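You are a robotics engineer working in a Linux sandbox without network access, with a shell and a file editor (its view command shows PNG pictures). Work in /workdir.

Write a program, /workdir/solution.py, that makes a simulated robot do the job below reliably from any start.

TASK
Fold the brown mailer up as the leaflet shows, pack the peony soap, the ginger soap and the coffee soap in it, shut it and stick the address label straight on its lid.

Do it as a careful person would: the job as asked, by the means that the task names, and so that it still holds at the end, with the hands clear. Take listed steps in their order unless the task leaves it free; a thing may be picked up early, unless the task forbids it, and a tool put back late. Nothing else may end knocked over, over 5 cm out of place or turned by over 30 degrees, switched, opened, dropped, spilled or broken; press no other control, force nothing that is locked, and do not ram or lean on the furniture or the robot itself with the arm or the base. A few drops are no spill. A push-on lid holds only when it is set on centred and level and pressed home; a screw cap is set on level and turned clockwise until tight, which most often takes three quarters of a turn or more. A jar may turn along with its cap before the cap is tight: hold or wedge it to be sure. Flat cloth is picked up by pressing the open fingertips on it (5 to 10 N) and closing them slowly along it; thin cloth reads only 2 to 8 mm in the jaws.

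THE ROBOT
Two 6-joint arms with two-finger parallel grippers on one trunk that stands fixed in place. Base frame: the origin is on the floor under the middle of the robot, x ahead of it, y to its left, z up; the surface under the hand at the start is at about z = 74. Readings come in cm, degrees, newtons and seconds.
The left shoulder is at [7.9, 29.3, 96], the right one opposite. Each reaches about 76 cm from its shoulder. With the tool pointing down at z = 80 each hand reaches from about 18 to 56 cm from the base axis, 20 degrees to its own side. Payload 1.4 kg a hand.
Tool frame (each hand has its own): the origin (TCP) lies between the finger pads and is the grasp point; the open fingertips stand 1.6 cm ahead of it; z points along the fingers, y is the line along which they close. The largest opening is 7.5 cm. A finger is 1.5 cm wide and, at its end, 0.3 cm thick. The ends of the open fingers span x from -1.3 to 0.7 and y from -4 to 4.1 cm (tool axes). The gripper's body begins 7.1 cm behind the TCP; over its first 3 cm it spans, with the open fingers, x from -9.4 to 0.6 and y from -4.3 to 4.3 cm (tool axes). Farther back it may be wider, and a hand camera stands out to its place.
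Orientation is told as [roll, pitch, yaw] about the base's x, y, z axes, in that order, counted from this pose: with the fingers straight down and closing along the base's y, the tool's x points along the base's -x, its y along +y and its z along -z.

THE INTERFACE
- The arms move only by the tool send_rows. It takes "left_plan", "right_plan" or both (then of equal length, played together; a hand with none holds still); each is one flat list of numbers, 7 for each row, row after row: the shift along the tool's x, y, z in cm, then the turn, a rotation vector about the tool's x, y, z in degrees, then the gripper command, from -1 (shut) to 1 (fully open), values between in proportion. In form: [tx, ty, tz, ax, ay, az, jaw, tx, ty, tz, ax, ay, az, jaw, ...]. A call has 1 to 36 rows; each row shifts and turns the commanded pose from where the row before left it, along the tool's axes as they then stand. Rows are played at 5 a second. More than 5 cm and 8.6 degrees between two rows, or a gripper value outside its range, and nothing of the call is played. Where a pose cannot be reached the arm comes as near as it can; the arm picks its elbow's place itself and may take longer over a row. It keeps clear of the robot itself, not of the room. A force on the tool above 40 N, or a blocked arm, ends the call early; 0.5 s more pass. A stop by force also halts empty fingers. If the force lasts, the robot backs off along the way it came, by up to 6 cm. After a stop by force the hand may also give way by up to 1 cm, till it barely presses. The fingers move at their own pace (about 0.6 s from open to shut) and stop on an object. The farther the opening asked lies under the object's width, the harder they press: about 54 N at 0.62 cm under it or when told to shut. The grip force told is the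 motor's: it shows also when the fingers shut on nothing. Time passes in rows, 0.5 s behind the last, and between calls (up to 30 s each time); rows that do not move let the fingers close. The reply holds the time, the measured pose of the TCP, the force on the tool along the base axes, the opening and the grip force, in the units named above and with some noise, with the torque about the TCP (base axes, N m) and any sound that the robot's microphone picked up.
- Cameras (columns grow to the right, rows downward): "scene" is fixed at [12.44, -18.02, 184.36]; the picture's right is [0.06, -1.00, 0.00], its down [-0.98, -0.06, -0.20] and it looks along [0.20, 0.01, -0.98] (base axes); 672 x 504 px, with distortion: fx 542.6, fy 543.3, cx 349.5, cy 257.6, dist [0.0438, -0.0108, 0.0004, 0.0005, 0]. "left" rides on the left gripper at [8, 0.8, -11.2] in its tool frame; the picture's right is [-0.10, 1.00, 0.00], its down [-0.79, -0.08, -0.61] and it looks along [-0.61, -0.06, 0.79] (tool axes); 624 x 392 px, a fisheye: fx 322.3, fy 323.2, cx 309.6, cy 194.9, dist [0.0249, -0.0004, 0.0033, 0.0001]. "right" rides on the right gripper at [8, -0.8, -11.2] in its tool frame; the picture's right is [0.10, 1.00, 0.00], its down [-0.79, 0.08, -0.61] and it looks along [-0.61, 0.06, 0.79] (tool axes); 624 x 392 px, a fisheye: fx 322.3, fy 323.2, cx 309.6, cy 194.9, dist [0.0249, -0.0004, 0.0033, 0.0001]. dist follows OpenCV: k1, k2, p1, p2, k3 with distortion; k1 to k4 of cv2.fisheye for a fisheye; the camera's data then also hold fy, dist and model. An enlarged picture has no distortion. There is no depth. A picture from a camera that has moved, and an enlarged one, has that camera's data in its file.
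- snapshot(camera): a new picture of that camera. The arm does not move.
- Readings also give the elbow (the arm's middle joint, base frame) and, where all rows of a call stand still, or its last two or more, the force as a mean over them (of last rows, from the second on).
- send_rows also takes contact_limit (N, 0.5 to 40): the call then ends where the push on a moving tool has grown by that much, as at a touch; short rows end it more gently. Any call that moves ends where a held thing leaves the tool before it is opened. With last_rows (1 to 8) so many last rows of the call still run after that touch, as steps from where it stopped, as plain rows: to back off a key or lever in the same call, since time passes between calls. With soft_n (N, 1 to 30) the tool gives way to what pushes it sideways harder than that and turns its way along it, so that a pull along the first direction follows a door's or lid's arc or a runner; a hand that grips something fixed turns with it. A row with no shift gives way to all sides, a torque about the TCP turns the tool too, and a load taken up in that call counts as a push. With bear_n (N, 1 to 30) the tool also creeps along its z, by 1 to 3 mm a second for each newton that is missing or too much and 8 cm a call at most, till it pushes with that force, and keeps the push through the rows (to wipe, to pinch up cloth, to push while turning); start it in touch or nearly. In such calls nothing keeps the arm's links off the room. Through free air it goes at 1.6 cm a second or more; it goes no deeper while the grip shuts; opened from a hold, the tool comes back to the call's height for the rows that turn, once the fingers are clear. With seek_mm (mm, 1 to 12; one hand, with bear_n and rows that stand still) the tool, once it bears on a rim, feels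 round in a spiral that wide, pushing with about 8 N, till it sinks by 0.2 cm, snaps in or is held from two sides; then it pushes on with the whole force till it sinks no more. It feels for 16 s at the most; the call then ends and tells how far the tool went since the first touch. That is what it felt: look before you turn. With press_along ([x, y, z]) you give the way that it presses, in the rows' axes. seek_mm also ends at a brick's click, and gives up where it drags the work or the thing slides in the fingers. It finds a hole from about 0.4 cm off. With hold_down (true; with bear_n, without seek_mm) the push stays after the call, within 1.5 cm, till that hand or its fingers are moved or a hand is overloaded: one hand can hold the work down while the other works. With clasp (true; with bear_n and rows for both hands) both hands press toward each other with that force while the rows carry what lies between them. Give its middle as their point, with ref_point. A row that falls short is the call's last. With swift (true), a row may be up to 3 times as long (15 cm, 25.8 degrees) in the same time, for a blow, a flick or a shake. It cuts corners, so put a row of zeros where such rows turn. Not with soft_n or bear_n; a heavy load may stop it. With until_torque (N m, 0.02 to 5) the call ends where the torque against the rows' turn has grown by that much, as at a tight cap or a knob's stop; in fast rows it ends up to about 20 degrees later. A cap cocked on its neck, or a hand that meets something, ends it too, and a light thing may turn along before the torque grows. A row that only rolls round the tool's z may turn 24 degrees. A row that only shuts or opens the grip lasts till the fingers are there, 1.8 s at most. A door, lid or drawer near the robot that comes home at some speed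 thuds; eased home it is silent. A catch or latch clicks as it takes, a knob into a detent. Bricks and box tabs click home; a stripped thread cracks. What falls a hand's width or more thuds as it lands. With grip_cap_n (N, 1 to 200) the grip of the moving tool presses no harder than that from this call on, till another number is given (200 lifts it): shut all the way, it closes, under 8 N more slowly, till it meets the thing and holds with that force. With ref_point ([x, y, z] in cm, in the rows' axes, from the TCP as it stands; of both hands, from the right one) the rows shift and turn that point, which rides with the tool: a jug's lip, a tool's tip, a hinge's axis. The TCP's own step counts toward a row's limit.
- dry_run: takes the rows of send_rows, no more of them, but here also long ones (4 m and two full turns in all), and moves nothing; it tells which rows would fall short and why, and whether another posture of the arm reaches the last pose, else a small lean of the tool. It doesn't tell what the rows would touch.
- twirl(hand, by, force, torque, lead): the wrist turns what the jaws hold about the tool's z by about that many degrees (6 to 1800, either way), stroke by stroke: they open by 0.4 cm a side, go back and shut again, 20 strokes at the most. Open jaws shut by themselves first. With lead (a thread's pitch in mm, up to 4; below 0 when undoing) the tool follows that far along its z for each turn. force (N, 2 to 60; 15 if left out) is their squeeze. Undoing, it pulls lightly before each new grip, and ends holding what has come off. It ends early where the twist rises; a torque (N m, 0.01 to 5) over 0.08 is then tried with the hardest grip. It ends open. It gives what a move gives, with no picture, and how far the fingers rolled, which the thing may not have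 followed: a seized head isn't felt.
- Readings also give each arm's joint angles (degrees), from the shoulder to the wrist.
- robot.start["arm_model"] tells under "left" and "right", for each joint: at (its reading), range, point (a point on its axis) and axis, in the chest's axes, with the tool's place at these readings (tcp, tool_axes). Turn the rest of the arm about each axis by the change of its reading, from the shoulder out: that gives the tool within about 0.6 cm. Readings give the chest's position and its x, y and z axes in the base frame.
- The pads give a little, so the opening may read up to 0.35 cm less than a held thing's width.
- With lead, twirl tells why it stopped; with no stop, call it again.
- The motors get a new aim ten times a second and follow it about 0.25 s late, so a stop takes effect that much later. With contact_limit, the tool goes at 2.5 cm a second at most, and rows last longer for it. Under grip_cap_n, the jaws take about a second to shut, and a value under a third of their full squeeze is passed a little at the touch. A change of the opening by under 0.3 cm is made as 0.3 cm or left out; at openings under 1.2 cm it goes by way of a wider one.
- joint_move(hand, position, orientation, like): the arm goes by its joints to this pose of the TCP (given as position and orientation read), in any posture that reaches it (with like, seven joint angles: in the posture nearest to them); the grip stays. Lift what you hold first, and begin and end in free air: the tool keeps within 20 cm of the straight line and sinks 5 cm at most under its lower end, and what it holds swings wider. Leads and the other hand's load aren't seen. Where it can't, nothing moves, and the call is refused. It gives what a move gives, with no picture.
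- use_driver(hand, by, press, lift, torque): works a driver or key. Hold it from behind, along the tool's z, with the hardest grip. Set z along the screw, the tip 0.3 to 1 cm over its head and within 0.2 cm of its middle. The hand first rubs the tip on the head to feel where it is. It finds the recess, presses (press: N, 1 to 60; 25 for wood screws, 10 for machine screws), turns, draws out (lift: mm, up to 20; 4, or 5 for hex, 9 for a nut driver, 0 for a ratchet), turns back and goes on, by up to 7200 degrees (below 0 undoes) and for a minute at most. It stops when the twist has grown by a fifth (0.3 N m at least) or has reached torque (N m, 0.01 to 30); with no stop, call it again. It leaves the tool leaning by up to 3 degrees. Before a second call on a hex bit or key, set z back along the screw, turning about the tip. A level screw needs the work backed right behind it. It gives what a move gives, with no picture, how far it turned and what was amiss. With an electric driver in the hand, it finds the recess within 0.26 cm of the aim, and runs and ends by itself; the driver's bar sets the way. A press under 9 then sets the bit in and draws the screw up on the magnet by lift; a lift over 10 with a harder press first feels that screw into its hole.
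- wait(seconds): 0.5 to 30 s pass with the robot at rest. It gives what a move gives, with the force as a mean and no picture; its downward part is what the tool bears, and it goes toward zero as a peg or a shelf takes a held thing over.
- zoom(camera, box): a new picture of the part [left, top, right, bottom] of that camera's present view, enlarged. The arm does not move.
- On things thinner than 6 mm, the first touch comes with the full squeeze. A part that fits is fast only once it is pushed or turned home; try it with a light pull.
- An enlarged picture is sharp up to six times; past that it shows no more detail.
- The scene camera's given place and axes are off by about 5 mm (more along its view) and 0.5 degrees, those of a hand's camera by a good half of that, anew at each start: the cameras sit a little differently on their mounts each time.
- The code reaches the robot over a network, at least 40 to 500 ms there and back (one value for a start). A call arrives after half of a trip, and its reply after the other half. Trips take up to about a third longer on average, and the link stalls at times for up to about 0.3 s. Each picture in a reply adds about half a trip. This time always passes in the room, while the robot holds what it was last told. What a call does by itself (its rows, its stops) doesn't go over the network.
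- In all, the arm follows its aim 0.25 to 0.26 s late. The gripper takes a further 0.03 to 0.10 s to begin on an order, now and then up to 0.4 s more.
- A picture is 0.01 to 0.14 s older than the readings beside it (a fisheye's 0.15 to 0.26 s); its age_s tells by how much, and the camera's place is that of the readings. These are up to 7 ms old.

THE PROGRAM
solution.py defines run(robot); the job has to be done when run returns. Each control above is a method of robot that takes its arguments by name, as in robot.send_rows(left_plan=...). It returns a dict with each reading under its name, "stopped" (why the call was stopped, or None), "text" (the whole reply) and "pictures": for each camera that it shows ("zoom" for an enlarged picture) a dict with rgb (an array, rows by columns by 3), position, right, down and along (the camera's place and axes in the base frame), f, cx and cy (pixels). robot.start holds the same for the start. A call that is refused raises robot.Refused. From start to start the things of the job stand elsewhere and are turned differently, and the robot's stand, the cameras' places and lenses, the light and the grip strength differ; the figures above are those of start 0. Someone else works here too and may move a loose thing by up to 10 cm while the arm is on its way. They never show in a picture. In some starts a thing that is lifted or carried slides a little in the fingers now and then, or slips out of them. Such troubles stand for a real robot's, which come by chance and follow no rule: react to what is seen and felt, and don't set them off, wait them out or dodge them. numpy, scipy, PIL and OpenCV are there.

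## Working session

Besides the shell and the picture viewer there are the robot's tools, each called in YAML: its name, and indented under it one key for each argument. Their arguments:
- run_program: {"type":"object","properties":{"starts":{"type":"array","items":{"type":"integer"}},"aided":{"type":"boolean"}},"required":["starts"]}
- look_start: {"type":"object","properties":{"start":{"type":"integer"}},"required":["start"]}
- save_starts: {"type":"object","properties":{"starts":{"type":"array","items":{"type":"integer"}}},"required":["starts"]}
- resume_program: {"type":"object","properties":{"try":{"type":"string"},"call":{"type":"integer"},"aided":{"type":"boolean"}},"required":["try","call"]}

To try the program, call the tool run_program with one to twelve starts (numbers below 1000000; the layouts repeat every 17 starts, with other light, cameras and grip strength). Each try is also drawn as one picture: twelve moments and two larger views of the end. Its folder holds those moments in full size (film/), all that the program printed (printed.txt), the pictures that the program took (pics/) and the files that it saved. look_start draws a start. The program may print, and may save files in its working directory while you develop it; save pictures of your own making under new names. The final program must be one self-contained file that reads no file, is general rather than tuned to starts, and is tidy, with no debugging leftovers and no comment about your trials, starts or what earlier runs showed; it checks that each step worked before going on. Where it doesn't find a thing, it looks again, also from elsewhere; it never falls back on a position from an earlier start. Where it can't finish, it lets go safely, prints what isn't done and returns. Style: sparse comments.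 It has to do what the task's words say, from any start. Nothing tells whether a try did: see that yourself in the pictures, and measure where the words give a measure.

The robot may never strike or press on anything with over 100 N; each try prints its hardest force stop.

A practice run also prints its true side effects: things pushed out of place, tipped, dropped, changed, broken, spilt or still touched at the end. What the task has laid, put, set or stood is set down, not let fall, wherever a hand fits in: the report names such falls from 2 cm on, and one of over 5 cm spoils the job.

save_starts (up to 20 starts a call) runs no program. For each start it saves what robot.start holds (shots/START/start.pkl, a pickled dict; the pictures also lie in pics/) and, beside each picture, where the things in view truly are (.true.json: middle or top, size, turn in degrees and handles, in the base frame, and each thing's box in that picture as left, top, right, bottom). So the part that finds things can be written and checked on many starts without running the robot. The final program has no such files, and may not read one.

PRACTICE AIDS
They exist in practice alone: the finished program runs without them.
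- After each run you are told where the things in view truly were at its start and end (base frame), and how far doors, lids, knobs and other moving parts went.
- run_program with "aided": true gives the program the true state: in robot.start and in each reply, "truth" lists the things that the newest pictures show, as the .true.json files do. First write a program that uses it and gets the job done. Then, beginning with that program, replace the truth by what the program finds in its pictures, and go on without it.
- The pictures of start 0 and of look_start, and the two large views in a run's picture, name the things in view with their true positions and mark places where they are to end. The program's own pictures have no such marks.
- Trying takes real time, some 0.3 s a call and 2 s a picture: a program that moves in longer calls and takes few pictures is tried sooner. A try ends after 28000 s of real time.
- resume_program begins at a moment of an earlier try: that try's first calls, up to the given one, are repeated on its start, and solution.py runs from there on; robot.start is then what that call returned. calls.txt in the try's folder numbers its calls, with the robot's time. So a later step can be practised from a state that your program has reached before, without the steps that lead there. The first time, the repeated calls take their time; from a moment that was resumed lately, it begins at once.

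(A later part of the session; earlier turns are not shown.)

```bash
cd /workdir && ls && wc -l src/* && cat src/j_fold.py
```

```text
__pycache__
ana1.py
ana10.py
ana11.py
ana12.py
ana13.py
ana2.py
ana3.py
ana4.py
ana5.py
ana6.py
ana7.py
ana8.py
ana9.py
build.sh
dev.py
dry.py
exp
j_fold_inchworm.bak
lag.pkl
lg.py
maps.py
mont.py
off.py
pics
pnp.pkl
rect0.py
relook.py
resume.txt
runs
shots
solution.py
src
start0
t1.py
t2.py
t3.py
t4.py
t5.py
tab.py
tq.py
  113 src/a_geom.py
   55 src/b_camera.py
  317 src/c_robot.py
  130 src/d_mailer.py
  265 src/e_track.py
   93 src/h_job.py
  327 src/j_fold.py
  116 src/l_shut.py
 1416 total


CREASE_LENGTH = {"front": 21, "back": 21, "lid": 19.5, "tuck": 18.4, "side": 11.6, "wing": 10.5, "ear": 6.25}


def set_by(angle):
    """The angle to which a crease springs back after being bent so far."""
    return max(0.0, 0.6 * (angle - 15))


def resistance(kind, angle, rest):
    """The torque (N cm) that holds a crease at an angle, given the angle at which it rests."""
    peak = max(angle, max(rest, 0) / 0.6 + 15)
    share = max(0.0, angle - set_by(peak)) / (peak - set_by(peak))
    return CREASE_LENGTH[kind] * np.interp(peak, (30, 55), (3.2, 1.7)) * share


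def sweep(start, end, step=10):
    return np.linspace(start, end, int(np.ceil(abs(end - start) / step)) + 1)


def lifted(step, by, opening=None):
    return Step(shifted(step.T, by), step.opening if opening is None else opening)


def pushing(frame, edge, outward, R, finger, depth, force=0.0, away=None, opening=5.0):
    """The step in which a finger lies against the outer face of a panel, depth inside a point of its edge.

    While the panel is still low the finger also bears on that edge, to carry it by friction.
    """
    edge = apply(frame, (*edge, CARD / 2))
    along, push = frame[:3, :3] @ vec(*outward, 0), frame[:3, 2]
    slant = min(0, wrap(atan2(R[:, 2] @ push, -R[:, 2] @ along) - 60) + 60)
    down, side = push * sin(slant) - along * cos(slant), push * cos(slant) + along * sin(slant)
    away = max(-1.0, slant / 35) if away is None else away
    tip = edge + min(depth, (edge[2] - 0.6) / max(0.1, -down[2]) if slant else depth) * down - (0.25 + away) * side
    return touch(tip, R, opening, finger, force * push - along * (force > 0) * np.interp(slant, (-35, -10), (2.5 + 0.5 * force, 0)))


def land(job, steps):
    """Brings hands down gently until they press as their steps say."""
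    job.move({h: [lifted(s, 1.5 * EZ), lifted(s, 0.8 * EZ)] for h, s in steps.items()}, speed=8, rest=1)
    job.arms.settle(*steps)
    job.move({h: [lifted(s, z * EZ) for z in (0.4, 0.1, -0.2)] + [lifted(s, 0).toward(s, x) for x in (0.3, 0.6, 1)]
              for h, s in steps.items()})


def hold_base(job, hand, x, y, R, opening):
    step = touch((x, y, CARD), R, opening, force=(0, 0, -22))
    job.travel({hand: lifted(step, 3 * EZ)})
    land(job, {hand: step})


def pry(job, hand, name, kind, hinge, outward, length, postures, angle, enough, twice=False):
    """Clamps a flap between a fingertip in its crease and one beyond its edge and rolls it up, till it stays up enough."""
    hinge, outward = vec(*hinge, CARD), vec(*outward, 0)
    axis, inner = np.cross(outward, EZ), -np.sign(postures[0][:, 1] @ outward)
    clamp = max(13, 1.9 * resistance(kind, 15, 0) / length)
    press = -0.9 * clamp * EZ

    def rolled(R, a, opening=None):
        step = touch(hinge, rot(axis, a - 2) @ R, opening or length - 0.3, inner, press)
        step.opening -= 0 if opening else 0.3 + min(a / 10, 1)
        return step

    R = job.choose(hand, postures, lambda R: rolled(R, angle))
    turns = [a for a in (0, 0, 1, 2, 4, 7, *sweep(10, angle, 5)) if job.margin(hand, rolled(R, a)) > 2]
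    down = touch(hinge - 0.35 * outward, rot(axis, -2.3) @ R, min(OPEN, length + 1.2), inner)
    rest = job.angles[own(hand, name)]
    for _ in range(5):
        if rest > enough:
            return
        job.travel({hand: lifted(down, (2.5 + length * sin(rest)) * EZ)})
        job.look(hand)
        land(job, {hand: Step(down.T, down.opening, (0, 0, -12))})
        job.move({hand: Step(down.T, length - 0.4, (0, 0, -12))}, rest=5, grip_cap_n=20)
        S(job, 'clamp', [hand], inner)
        job.move({hand: [rolled(R, a) for a in turns]}, grip_cap_n=clamp)
        S(job, 'rolled', [hand], inner)
        if twice and rest < 8:
            again = [rolled(R, a, OPEN) for a in (turns[-1], turns[-1], 3)] + [rolled(R, a) for a in (3, 3, 3, *turns[4:])]
            job.move({hand: again})
            S(job, 'again', [hand], inner)
        free = touch(hinge + 0.3 * EZ, rot(axis, turns[-1] - 2) @ R, OPEN, inner)
        job.move({hand: [free, touch(hinge + 2 * EZ, rot(axis, 25) @ R, OPEN, inner), lifted(down, 7 * EZ, OPEN)]},
                 rest=2, grip_cap_n=200)
        job.track.may_have_moved(0.4, 1.5)
        rest = job.measure(hand, name, np.arange(0, 46, 3), hand)
    if rest < enough:
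        raise Failed(f"the {own(hand, name)} flap would not lift")


def pry_side(job, hand):
    pry(job, hand, "left inner", "side", (0, INNER_Y), (0, 1), INNER_END - INNER_Y, [tilted(0, a, 0) for a in (10, 18, 26)], 60, 18)


def pry_back_ear(job, hand):
    pry(job, hand, "left back ear", "ear", (8.6, EAR_Y), (0, 1), EAR_END - EAR_Y, [tilted(0, a, 0) for a in (15, 22, 28)], 55, 14)


def pry_front(job, hand):
    pry(job, hand, "front", "front", (-HALF_X, 6), (-1, 0), WALL, [tilted(-90, a, -90) for a in (12, 20, 27)], 48, 17, True)


def push_over(job, hand, name, kind, edge, outward, R, angle, depth):
    """Folds a raised flap over with the shut fingers, while the other hand holds the blank."""
    angles = job.angles_for(hand)
    rest = angles[name]
    lever = np.subtract(edge, PANELS[name][1]) @ outward - depth
    finger = np.sign(R[:, 1] @ vec(*outward, 0))

    def step(a, force=0.0, away=None):
        return pushing(fold({**angles, name: a})[name], edge, outward, R, finger, depth, force, away)

    def bracing(push):
        brace = hold.placed(np.eye(4))
        brace.load[:2] -= 0.8 * push.load[:2] * (1, -1)
        return brace

    hold = job.arms[OTHER[hand]].step.placed(inv(job.place)).mirrored(SIDE[OTHER[hand]])
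    start = step(rest, away=0.8)
    job.travel({hand: lifted(start, 4 * EZ)})
    job.move({hand: lifted(start, 0.2 * EZ)}, speed=8, rest=1)
    job.arms.settle(hand)
    angles_on_way = (rest, rest, *sweep(rest, max(rest, 60), 5), *sweep(max(rest, 60) + 10, angle))
    arc = [step(a, 0.1 + resistance(kind, a, rest) / np.interp(a, (65, 120), (lever + depth, lever))) for a in angles_on_way]
    job.move({hand: arc, OTHER[hand]: [bracing(s) for s in arc]}, speed=8, rest=1)
    S(job, 'over', [hand], finger)
    job.move({hand: [step(angle + 4, x * resistance(kind, angle, rest) / lever) for x in (1.8, 2.6, 3.3)]}, rest=1)
    S(job, 'more', [hand], finger)
    back = [step(a, resistance(kind, a, set_by(angle)) / lever, 0.0) for a in sweep(angle, set_by(angle), 15)]
    clear = step(set_by(angle) - 8, away=1.0)
    job.move({hand: back + [clear, lifted(clear, 5 * EZ)]}, speed=12)


def fold_back_ear(job, hand):
    hold_base(job, OTHER[hand], 1, 5.5, tilted(0, 5, 0), 5)
    push_over(job, hand, "left back ear", "ear", (8.7, EAR_END), (0, 1), tilted(0, 30, -50), 168, 1.6)


def fold_front(job, hand):
    hold_base(job, OTHER[hand], 3.8, 5.5, tilted(0, 5, 0), OPEN)
    lean = np.interp(job.place[0, 3], (38, 43), (20, 30))
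    push_over(job, hand, "front", "front", (-HALF_X - WALL, 6.5), (-1, 0), rot(EY, -lean) @ tilted(-90, 27, -90), 170, 1.8)


def on_front(angle, y, height, force=(0, 0, 0), opening=0.0, lean=20):
    """The step that has the front wall between the fingertips, at a height along the wall."""
    wall = fold({"front": angle})["front"]
    return touch(apply(wall, (-HALF_X - height, y, CARD / 2)), rot(EY, angle - 90) @ tilted(-90, lean, -90), opening, force=force)


def hold_front(job, hand, y=5.5):
    rest = job.angles["front"]
    job.travel({hand: on_front(rest, y, 9, opening=3)})
    job.move({hand: on_front(rest, y, 4.3, opening=3)}, speed=10, rest=1)
    job.arms.grip({hand: 0})
    job.move({hand: on_front(88, y, 4.3, (0, 0, -10))}, speed=5, rest=1)


def let_go_front(job, hand, y=5.5):
    rest = job.angles["front"]
    job.move({hand: [on_front(rest, y, 4.3), on_front(rest, y, 4.3, opening=3), on_front(rest, y, 9, opening=3)]}, speed=12)


def fold_front_ear(job, hand):
    """Swings an ear of the standing front wall inward, while the other hand holds that wall."""
    R = tilted(0, 12, -90)
    rest = job.angles_for(hand)["left front ear"]

    def step(a, force=0.0, away=0.0):
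        ear = fold({"front": 88, "left front ear": a})["left front ear"]
        behind = np.interp(a, (-45, 0, 40, 90), (3.0, 2.4, 1.7, 0.45)) + away
        return touch(apply(ear, (-HALF_X - 3.8, EAR_Y + 3.4, CARD / 2 - behind)), R, 0, force=force * ear[:3, 2])

    start = step(rest, away=1.0)
    job.travel({hand: lifted(start, 5 * EZ)})
    job.move({hand: start}, speed=10, rest=1)
    job.move({hand: [step(a, resistance("ear", a, rest) / 3.0) for a in sweep(rest, 172)]}, speed=8, rest=1)
    S(job, 'over')
    back = [step(a, resistance("ear", a, 93) / 3.4) for a in sweep(170, 93, 15)]
    clear = step(85, away=0.8)
    job.move({hand: back + [clear, lifted(clear, 5 * EZ)]}, speed=12)


PARK = touch((2, 16, 13), tilted(-80, 22, -85), OPEN)


def stand_back(job, *hands):
    job.travel(dict.fromkeys(hands, PARK))
    job.track.may_have_moved(0.5, 2)


def stand_front(job):
    """Bends the front wall right over, so that it springs back to upright."""
    def shape(a):
        return {"front": a, **{h + " front ear": np.interp(a, (65, 90), (0, -45)) for h in HANDS}}

    for _ in range(4):
        if job.angles["front"] < 60:
            pry_front(job, "left")
        job.travel({"left": touch((-12, 8, 9), tilted(-90, 25, -90), 0)})
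        fold_front(job, "left")
        stand_back(job, *HANDS)
        job.look(*HANDS, shapes=[shape(a) for a in np.arange(0, 100, 4)])
        S(job, 'front', [])
        if job.angles["front"] > 72:
            return
    raise Failed("the front wall would not stand up")


def turn_in_front_ear(job, hand):
    for _ in range(3):
        hold_front(job, OTHER[hand])
        fold_front_ear(job, hand)
        let_go_front(job, OTHER[hand])
        stand_back(job, *HANDS)
        if job.measure(hand, "left front ear", np.arange(-52, 100, 6), hand) > 78:
            return
    raise Failed(f"the {hand} front ear would not stay in")


def turn_in_back_ear(job, hand):
    for _ in range(3):
        pry_back_ear(job, hand)
        fold_back_ear(job, hand)
        stand_back(job, *HANDS)
        if job.measure(hand, "left back ear", np.arange(0, 100, 4), hand) > 78:
            return
    raise Failed(f"the {hand} back ear would not stay in")


def on_back_ear(start, angle, opening=0.0, press=0.0, lean=3.0):
    """The step that has a standing back ear between the fingers: taken at one angle of the back wall, turned to another."""
    R = tilted(0, lean, 0)
    middle = apply(fold({"back": start, "left back ear": 90})["left back ear"], (HALF_X + 3.3, EAR_Y + 2.8, CARD / 2))
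    hinge = vec(HALF_X, EAR_Y, CARD / 2)
    T = turn_about(hinge, -EY, angle - start) @ touch(middle - 0.5 * R[:, 2], R).T
    torque = resistance("back", angle, 0) if press else 0
    return Step(T, opening, -press * EZ, apply(inv(T), hinge), -torque * EY)


def raise_back(job):
    """Lifts the back wall by its ears, hand over hand. The right hand goes on holding it, and with it the blank."""
    stages = [("right", 0, 29), ("left", 29, 58), ("right", 58, 87)]
    job.travel({h: lifted(on_back_ear(a, a, 3.5), 5 * EZ) for h, a, _ in stages[:2]})
    for k, (hand, start, end) in enumerate(stages):
        job.move({hand: [lifted(on_back_ear(start, start, 3.5), 5 * EZ), on_back_ear(start, start, 3.5)]}, speed=12, rest=1)
        job.arms.settle(hand)
        job.arms.grip({hand: 0})
        if k:
            free = on_back_ear(stages[k - 1][1], start, 3.5)
            job.move({hand: [on_back_ear(start, start, press=17)] * 3,
                      OTHER[hand]: [free, free, free, Step(free.T @ pose((0, 0, -5)), 3.5)]}, speed=12)
            S(job, 'over', [hand])
        job.move({hand: [on_back_ear(start, a, press=17) for a in (start, *sweep(start, end, 6))]}, rest=1)
        S(job, 'raised', [hand])
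    job.track.expect({"back": 87}, 5)


def at_side(y, z, tilt, lean, opening, force=(0, 0)):
    """The step with the inner fingertip at a place in the box's cross-section."""
    return touch((0.3 + (lean - 12) / 16, y, z), rot(EX, -tilt) @ tilted(0, lean, 0), opening, -1, (0, *force))


def astride_side(z, opening, press=0.0):
    """The step with a side wall between the fingers, leant so far that the palm reaches the wall's top."""
    return Step(at_side(10.5 - opening / 2, z, 0, 46, opening).T, opening, -press * EZ, (0.4, 0, -7))


def roll_side(job, hand):
    """Carries a side wall up, rolls its inner wall over the ears and presses on the top till the tabs click."""
    low = min(2.0, 0.3 + 3.3 * sin(job.angles[hand + " inner"]))
    start = at_side(25.1, low, 45, 12, 0)
    job.travel({hand: lifted(start, 0.7 * EY + 5 * EZ)})
    job.move({hand: [lifted(start, 0.7 * EY + 2 * EZ), start]}, speed=8, rest=1)
    job.arms.settle(hand)
    job.move({hand: [at_side(23.2, low, 45, 12, 0), at_side(19.9, 1.7, 45, 12, 0)]}, speed=6, rest=1)
    arc = []
    for a in sweep(14, 104, 6):
        reach = np.interp(a, (14, 50, 104), (9.2, 8.9, 8.3))
        lean, opening = np.interp(a, (14, 85), (12, 38)), np.interp(a, (35, 75), (0, 4.5))
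        arc.append(at_side(HALF_Y + reach * cos(a), 0.14 + reach * sin(a), 45, lean, opening,
                           resistance("side", a - 8, 0) / 10 * vec(-sin(a), cos(a))))
    job.move({hand: arc}, speed=8, rest=1)
    S(job, 'arc', [hand], -1)
    job.move({hand: [at_side(6.9, 8.0, 35, 39, 4.9, (-2, -3)), at_side(6.2, 6.1, 15, 41, 5.0, (-2, -4)),
                     at_side(6.7, 4.3, 5, 44, 4.4, (-2, -3))]}, speed=5, rest=1)
    S(job, 'roll', [hand], -1)
    job.arms.sounds = ""
    job.move({hand: [at_side(8.0, 3.2, 0, 46, 3.0, (-2, -3)), astride_side(2.6, 1.5, 1), astride_side(2.0, 1.3, 5)]}, speed=5)
    S(job, 'roll', [hand], -1)


def lock_side(job, hand):
    """Squeezes the inner wall's tabs over their slots and presses on the top till they click."""
    for press in (28, 30, 32, 32):
        job.move({hand: [astride_side(1.7, 1.3, 12)] + [astride_side(1.7, 1.3, 17)] * 2 + [astride_side(1.7, 0.7, 17)] * 5}, grip_cap_n=6)
        S(job, 'squeeze', [hand], -1);tab(job, hand)
        job.move({hand: [astride_side(1.7, 0.7, x * press) for x in (0.75, 0.9, 1)]}, rest=2, grip_cap_n=5)
        S(job, 'press', [hand], -1);tab(job, hand)
        job.move({hand: astride_side(1.7, 1.25, press)}, rest=2, grip_cap_n=200)
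        S(job, 'release', [hand], -1);tab(job, hand)
        if job.arms.sounds.count("click") >= 2:
            break
    else:
        raise Failed(f"the {hand} side did not lock")
    job.move({hand: astride_side(1.7, 1.3, 3)}, rest=1)
    job.track.expect({hand + part: 90 for part in (" outer", " top", " inner", " front ear", " back ear")}, 0.3)
    job.track.expect({"front": 89.5, "back": 89.5}, 1)


def let_go(job, hands, opening=3.5, by=8 * EZ):
    steps = {h: Step(job.at(h), opening) for h in hands}
    job.move({h: [step, step, lifted(step, by)] for h, step in steps.items()}, speed=14)


def carry_box(job, hand, place):
    """Slides the mailer to a new place by the side wall that is between the fingers."""
    job.move({hand: Step(job.at(hand), 0)}, rest=3)
    held = Step(job.at(hand), 0)
    job.track.place = place
    job.move({hand: held}, speed=10, spin=20, rest=1)
    job.move({hand: Step(held.T, 0, -12 * EZ, (0.4, 0, -4))}, rest=1)
    job.track.place = job.arms[hand].at @ inv(held.mirrored(SIDE[hand]).T)
    job.track.place = on_table(*job.place[:2, 3], heading(job.place))
    job.track.may_have_moved(0.8, 3)
```

```bash
cd /workdir && cat src/h_job.py && cat exp/h.py && cat exp/e31.py && cat build.sh
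```

```text
def facing(along, closing):
    """Tool axes for fingers that point along one direction and close along another."""
    z = unit(along)
    y = unit(closing - z * dot(z, np.asarray(closing, float)))
    return np.column_stack([np.cross(y, z), y, z])


def tilted(yaw=0.0, lean=0.0, toward=0.0):
    """Tool axes: fingers down, turned by yaw, then leant so that they point toward a compass direction."""
    return rot(rot(EZ, toward) @ -EY, lean) @ rot(EZ, yaw) @ TOOL_DOWN


def tip_of(T, opening, finger):
    """Where a fingertip (1 or -1 along the tool's y, 0 for the middle) is."""
    return apply(T, (0.3, finger * (opening / 2 + 0.12) if finger else 0, 1.6))


def touch(place, R, opening=None, finger=0, force=(0, 0, 0), torque=(0, 0, 0)):
    """The step that puts a fingertip at a place."""
    tip = tip_of(np.eye(4), opening, finger)
    return Step(pose(np.asarray(place, float) - R @ tip, R), opening, force, tip, torque)


def own(hand, name):
    """A panel's name, given its name in the mirror image that the hand's steps are written in."""
    return re.sub("left|right", lambda m: hand if m.group() == "left" else OTHER[hand], name)


class Job:
    def __init__(self, robot):
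        self.robot = robot
        self.arms = Arms(robot)
        self.track = Tracker(self.arms)
        self.scene = Camera(robot.start["pictures"]["scene"])

    @property
    def place(self):
        return self.track.place

    @property
    def angles(self):
        return self.track.angles

    def picture(self, source):
        if source in HANDS:
            return View(source, self.robot.snapshot(camera=source)["pictures"][source], self.arms)
        uv = self.scene.project(apply(self.place, box_corners((-14, 28), (-26, 26), (0, 16))))
        low, high = np.clip([uv.min(axis=0), uv.max(axis=0)], 0, self.scene.size).astype(int).tolist()
        return View(source, self.robot.zoom(camera="scene", box=low + high)["pictures"]["zoom"], self.arms)

    def look(self, *sources, shapes=()):
        views = [self.picture(source) for source in sources]
        self.found = self.track.fit(views, shapes)
        return views

    def measure(self, hand, name, angles, *sources):
        """Looks for a crease's angle. The name is the one in the hand's mirror image."""
        name = own(hand, name)
        self.look(*sources, shapes=[{name: a} for a in angles])
        return self.angles[name]

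    def move(self, paths, **options):
        """Moves hands by steps in the mailer's frame. They are written for the left hand and mirrored for the right."""
        paths = {h: [step.mirrored(SIDE[h]) for step in as_steps(p)] for h, p in paths.items()}
        return self.arms.move(paths, self.place, **options)

    def at(self, hand):
        return Step(inv(self.place) @ self.arms[hand].at).mirrored(SIDE[hand]).T

    def tip(self, hand, finger=0):
        return tip_of(self.at(hand), self.arms[hand].width, finger)

    def angles_for(self, hand):
        """The creases' angles as they are in the mirror image that the hand's steps are written in."""
        return {name: self.angles[own(hand, name)] for name in CREASES}

    def travel(self, goals, height=9.0):
        """Moves hands over the mailer, with the fingertips at least this high on the way."""
        paths = {}
        for hand, goal in goals.items():
            here = Step(self.at(hand), self.arms[hand].step.opening)
            up = [lifted(s, EZ * max(0, height + 1.6 - s.T[2, 3])) for s in (here, goal)]
            paths[hand] = up + [goal]
        self.move(paths, rest=2)

    def margin(self, hand, path):
        return min(self.arms[hand].margin(self.place @ step.mirrored(SIDE[hand]).T) for step in as_steps(path))

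    def choose(self, hand, options, path):
        """The first option whose path the arm follows with ease, or else the one it follows best."""
        return max(options, key=lambda option: min(7.0, self.margin(hand, path(option))))

class Counted:
    def __init__(s,r,n=0): s.r=r;s.n=n;s.start=r.start;s.Refused=r.Refused;s.truth=r.start.get('truth');s.known={}
    def __getattr__(s,k):
        def f(**kw):
            s.n+=1;rep=getattr(s.r,k)(**kw)
            if 'truth' in rep: s.truth=rep['truth']
            return rep
        return f
def tru(J): return {'truth':J.robot.truth}
def ckpt(J,name):
    r=J.robot;J.robot=J.arms.robot=None;J.arms.reply={k:v for k,v in J.arms.reply.items() if k!='pictures'};J.ncalls=r.n
    dump(J.__dict__,f'ck_{name}.pkl');J.robot=J.arms.robot=r;print(f'== {name} call {r.n}',flush=True)
def begin(robot):
    if not _os.path.exists('/workdir/resume.txt'): return Job(Counted(robot)),False
    J=Job.__new__(Job);J.__dict__.update(load('/workdir/runs/'+open('/workdir/resume.txt').read().strip()))
    J.robot=J.arms.robot=Counted(robot,J.ncalls)
    for a in J.arms.arm.values():
        if a.trim.ndim==1: a.trim=np.zeros((2,6));a.step=Step(a.__dict__.pop('goal'),a.jaw)
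    return J,True
def S(J,tag,hands=HANDS,finger=0):
    out=[tag]
    for h in hands:
        A=J.arms[h];s=SIDE[h];T=J.at(h);G=Step(inv(J.place)@A.goal).mirrored(s).T
        tip=vec(.3,finger*(A.width/2+.12),1.6);tg=vec(.3,finger*(A.step.opening/2+.12),1.6)
        out.append(f"{h[0]}{apply(T,tip).round(1)} e{(apply(T,tg)-apply(G,tg)).round(1)}{twist_between(G,T)[3:].round()} x{(J.place[:3,:3].T@A.exerted(tip*(1,s,1))*(1,s,1)).round()} w{A.width:.1f}"+(f" g{J.arms.reply[h+'_gripper_force']:.0f}" if J.arms.reply.get(h+'_gripper_force',0)>2 else ''))
    t=truth_of(tru(J)).get('brown mailer')
    if t:
        D=inv(J.place)@on_table(*t['centre'][:2],t['yaw']+90)
        out.append(f"M{D[:2,3].round(1)} {heading(D):.0f}"+(f" tilt{t['tilt']} z{t['centre'][2]}" if t['tilt'] or t['centre'][2]>74.25 else ''))
    print(re.sub(r'\s+',' ',' '.join(out)),fmt_angles({k:v for k,v in true_angles(tru(J)).items() if abs(v-SHOWN.get(k,0))>1.5}),notes_of(J.arms.reply),flush=True)
    SHOWN.update({k:v for k,v in true_angles(tru(J)).items() if abs(v-SHOWN.get(k,0))>1.5})
SHOWN={}
_look=Job.look
def logged_look(J,*sources,tag='',shapes=()):
    raw={};pic=View.__init__
    def grab(s,source,picture,arms): raw[source]=picture;pic(s,source,picture,arms)
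    View.__init__=grab;views=[J.picture(s) for s in sources];View.__init__=pic
    r=J.arms.robot;J.arms.robot=None;J.arms.reply={k:v for k,v in J.arms.reply.items() if k!='pictures'}
    dump(dict(track=J.track,raw=raw,truth=r.truth,tag=tag,shapes=shapes),f'look_{r.n:03d}.pkl');J.arms.robot=r
    J.found=J.track.fit(views,shapes);ta=true_angles(tru(J))
    print(f'  look{r.n} {tag}',np.sum(list(J.found.values()),0),J.place[:2,3],'%.1f'%heading(J.place),' '.join(f'{short(k)}{J.angles[k]:.0f}/{v:.0f}' for k,v in ta.items() if abs(v-J.angles[k])>2.5),flush=True)
    return views
Job.look=logged_look
def cheat(J,sigma=1.5):
    J.track.expect(true_angles(tru(J)),sigma)
def calibrate(J):
    J.track.place=true_box(J.robot.start)
    J.arms.move({h:shifted(J.arms[h].goal,EZ*2) for h in HANDS})
    V=[]
    for yaw,lean,x,y,z in ((-80,15,0,17,12),(-20,10,-1,14,11),(-110,30,2,13,10)):
        J.move({h:touch((x,y,z),tilted(yaw,lean,-60)) for h in HANDS},rest=3,spin=40)
        V+=J.look(*HANDS)
    for h in HANDS: J.track.fit_mount(h,[v for v in V if v.source==h])
    J.look(*HANDS)

_corr=Arm.correct
VERB=[0]
def corr(s):
    if VERB[0]: print('   settle',s.name[0],'%.2f'%s.miss(),s.kin.solve(s.reading_for(s.goal,0.))[0]-(s.q-s.PLAY*s.push()),s.way)
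    _corr(s)
Arm.correct=corr
LOG=[]
_note=Arms.note
def note(s,reply):
    _note(s,reply)
    LOG.append({h:dict(aim=s[h].aim,read=s[h].read,goal=s[h].goal,way=s[h].way,f=reply[h+'_wrist_force'],t=reply[h+'_torque'],q=reply[h+'_joint angles'],w=s[h].width) for h in HANDS})
    LOG[-1]['text']=notes_of(reply)
    if reply.get('stopped') or 'as far as' in reply['text']: print('  !!',s.robot.n,notes_of(reply),flush=True)
    pickle.dump(LOG,open('log.pkl','wb'))
Arms.note=note
def allang(J,tag,srcs=('scene','left','right')):
    a={}
    for s in srcs:
        J.robot.snapshot(camera=s);a.update(true_angles(tru(J)))
    print('   ',tag,' '.join(f'{short(k)}{v:.1f}' for k,v in sorted(a.items())),flush=True)
def tab(J,hand):
    a=true_angles(tru(J));k=[hand+x for x in(' outer',' top',' inner')]
    if all(x in a for x in k):
        p=apply(fold({'left'+x[len(hand):]:a[x] for x in k})['left inner'],(0,INNER_END,CARD/2));print('      tab %.2f %.2f'%(p[1],p[2]),[a[x] for x in k],flush=True)
def run(robot):
    J,resumed=begin(robot);h='left'
    J.robot.snapshot(camera='scene');tab(J,h)
    def go(op,presses,cap=200,rest=2,pitch=None):
        st=[astride_side(1.7,op,p) for p in presses]
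        if pitch:
            st=[astride_side(1.7,op,presses[0]) for p in pitch]
            for s,p in zip(st,pitch): s.load[4]+=p
        J.move({h:st},rest=rest,grip_cap_n=cap);S(J,f'p{presses[-1]} {op} c{cap} f{norm(J.arms[h].force):.0f}',[h],-1);tab(J,h)
    go(.7,(8,),12,5)
    go(.7,(14,20,25,29),1)
    go(.7,(29,),1,8)
    go(.7,(29,),1,1,[50,100,100,50,0,-50,-100,-100,-50,0])
    go(.7,(29,),1,1,[50,100,100,50,0,-50,-100,-100,-50,0])
    go(1.03,(29,))
    go(1.4,(29,))
#!/bin/bash
# build.sh exp/file.py [resume checkpoint] : sources + dev helpers + experiment -> solution.py
cd /workdir; cat src/[a-y]_*.py dev.py exp/h.py $1 > solution.py; python3 -m py_compile solution.py
if [ -n "$2" ]; then echo $2 > resume.txt; else rm -f resume.txt; fi
```

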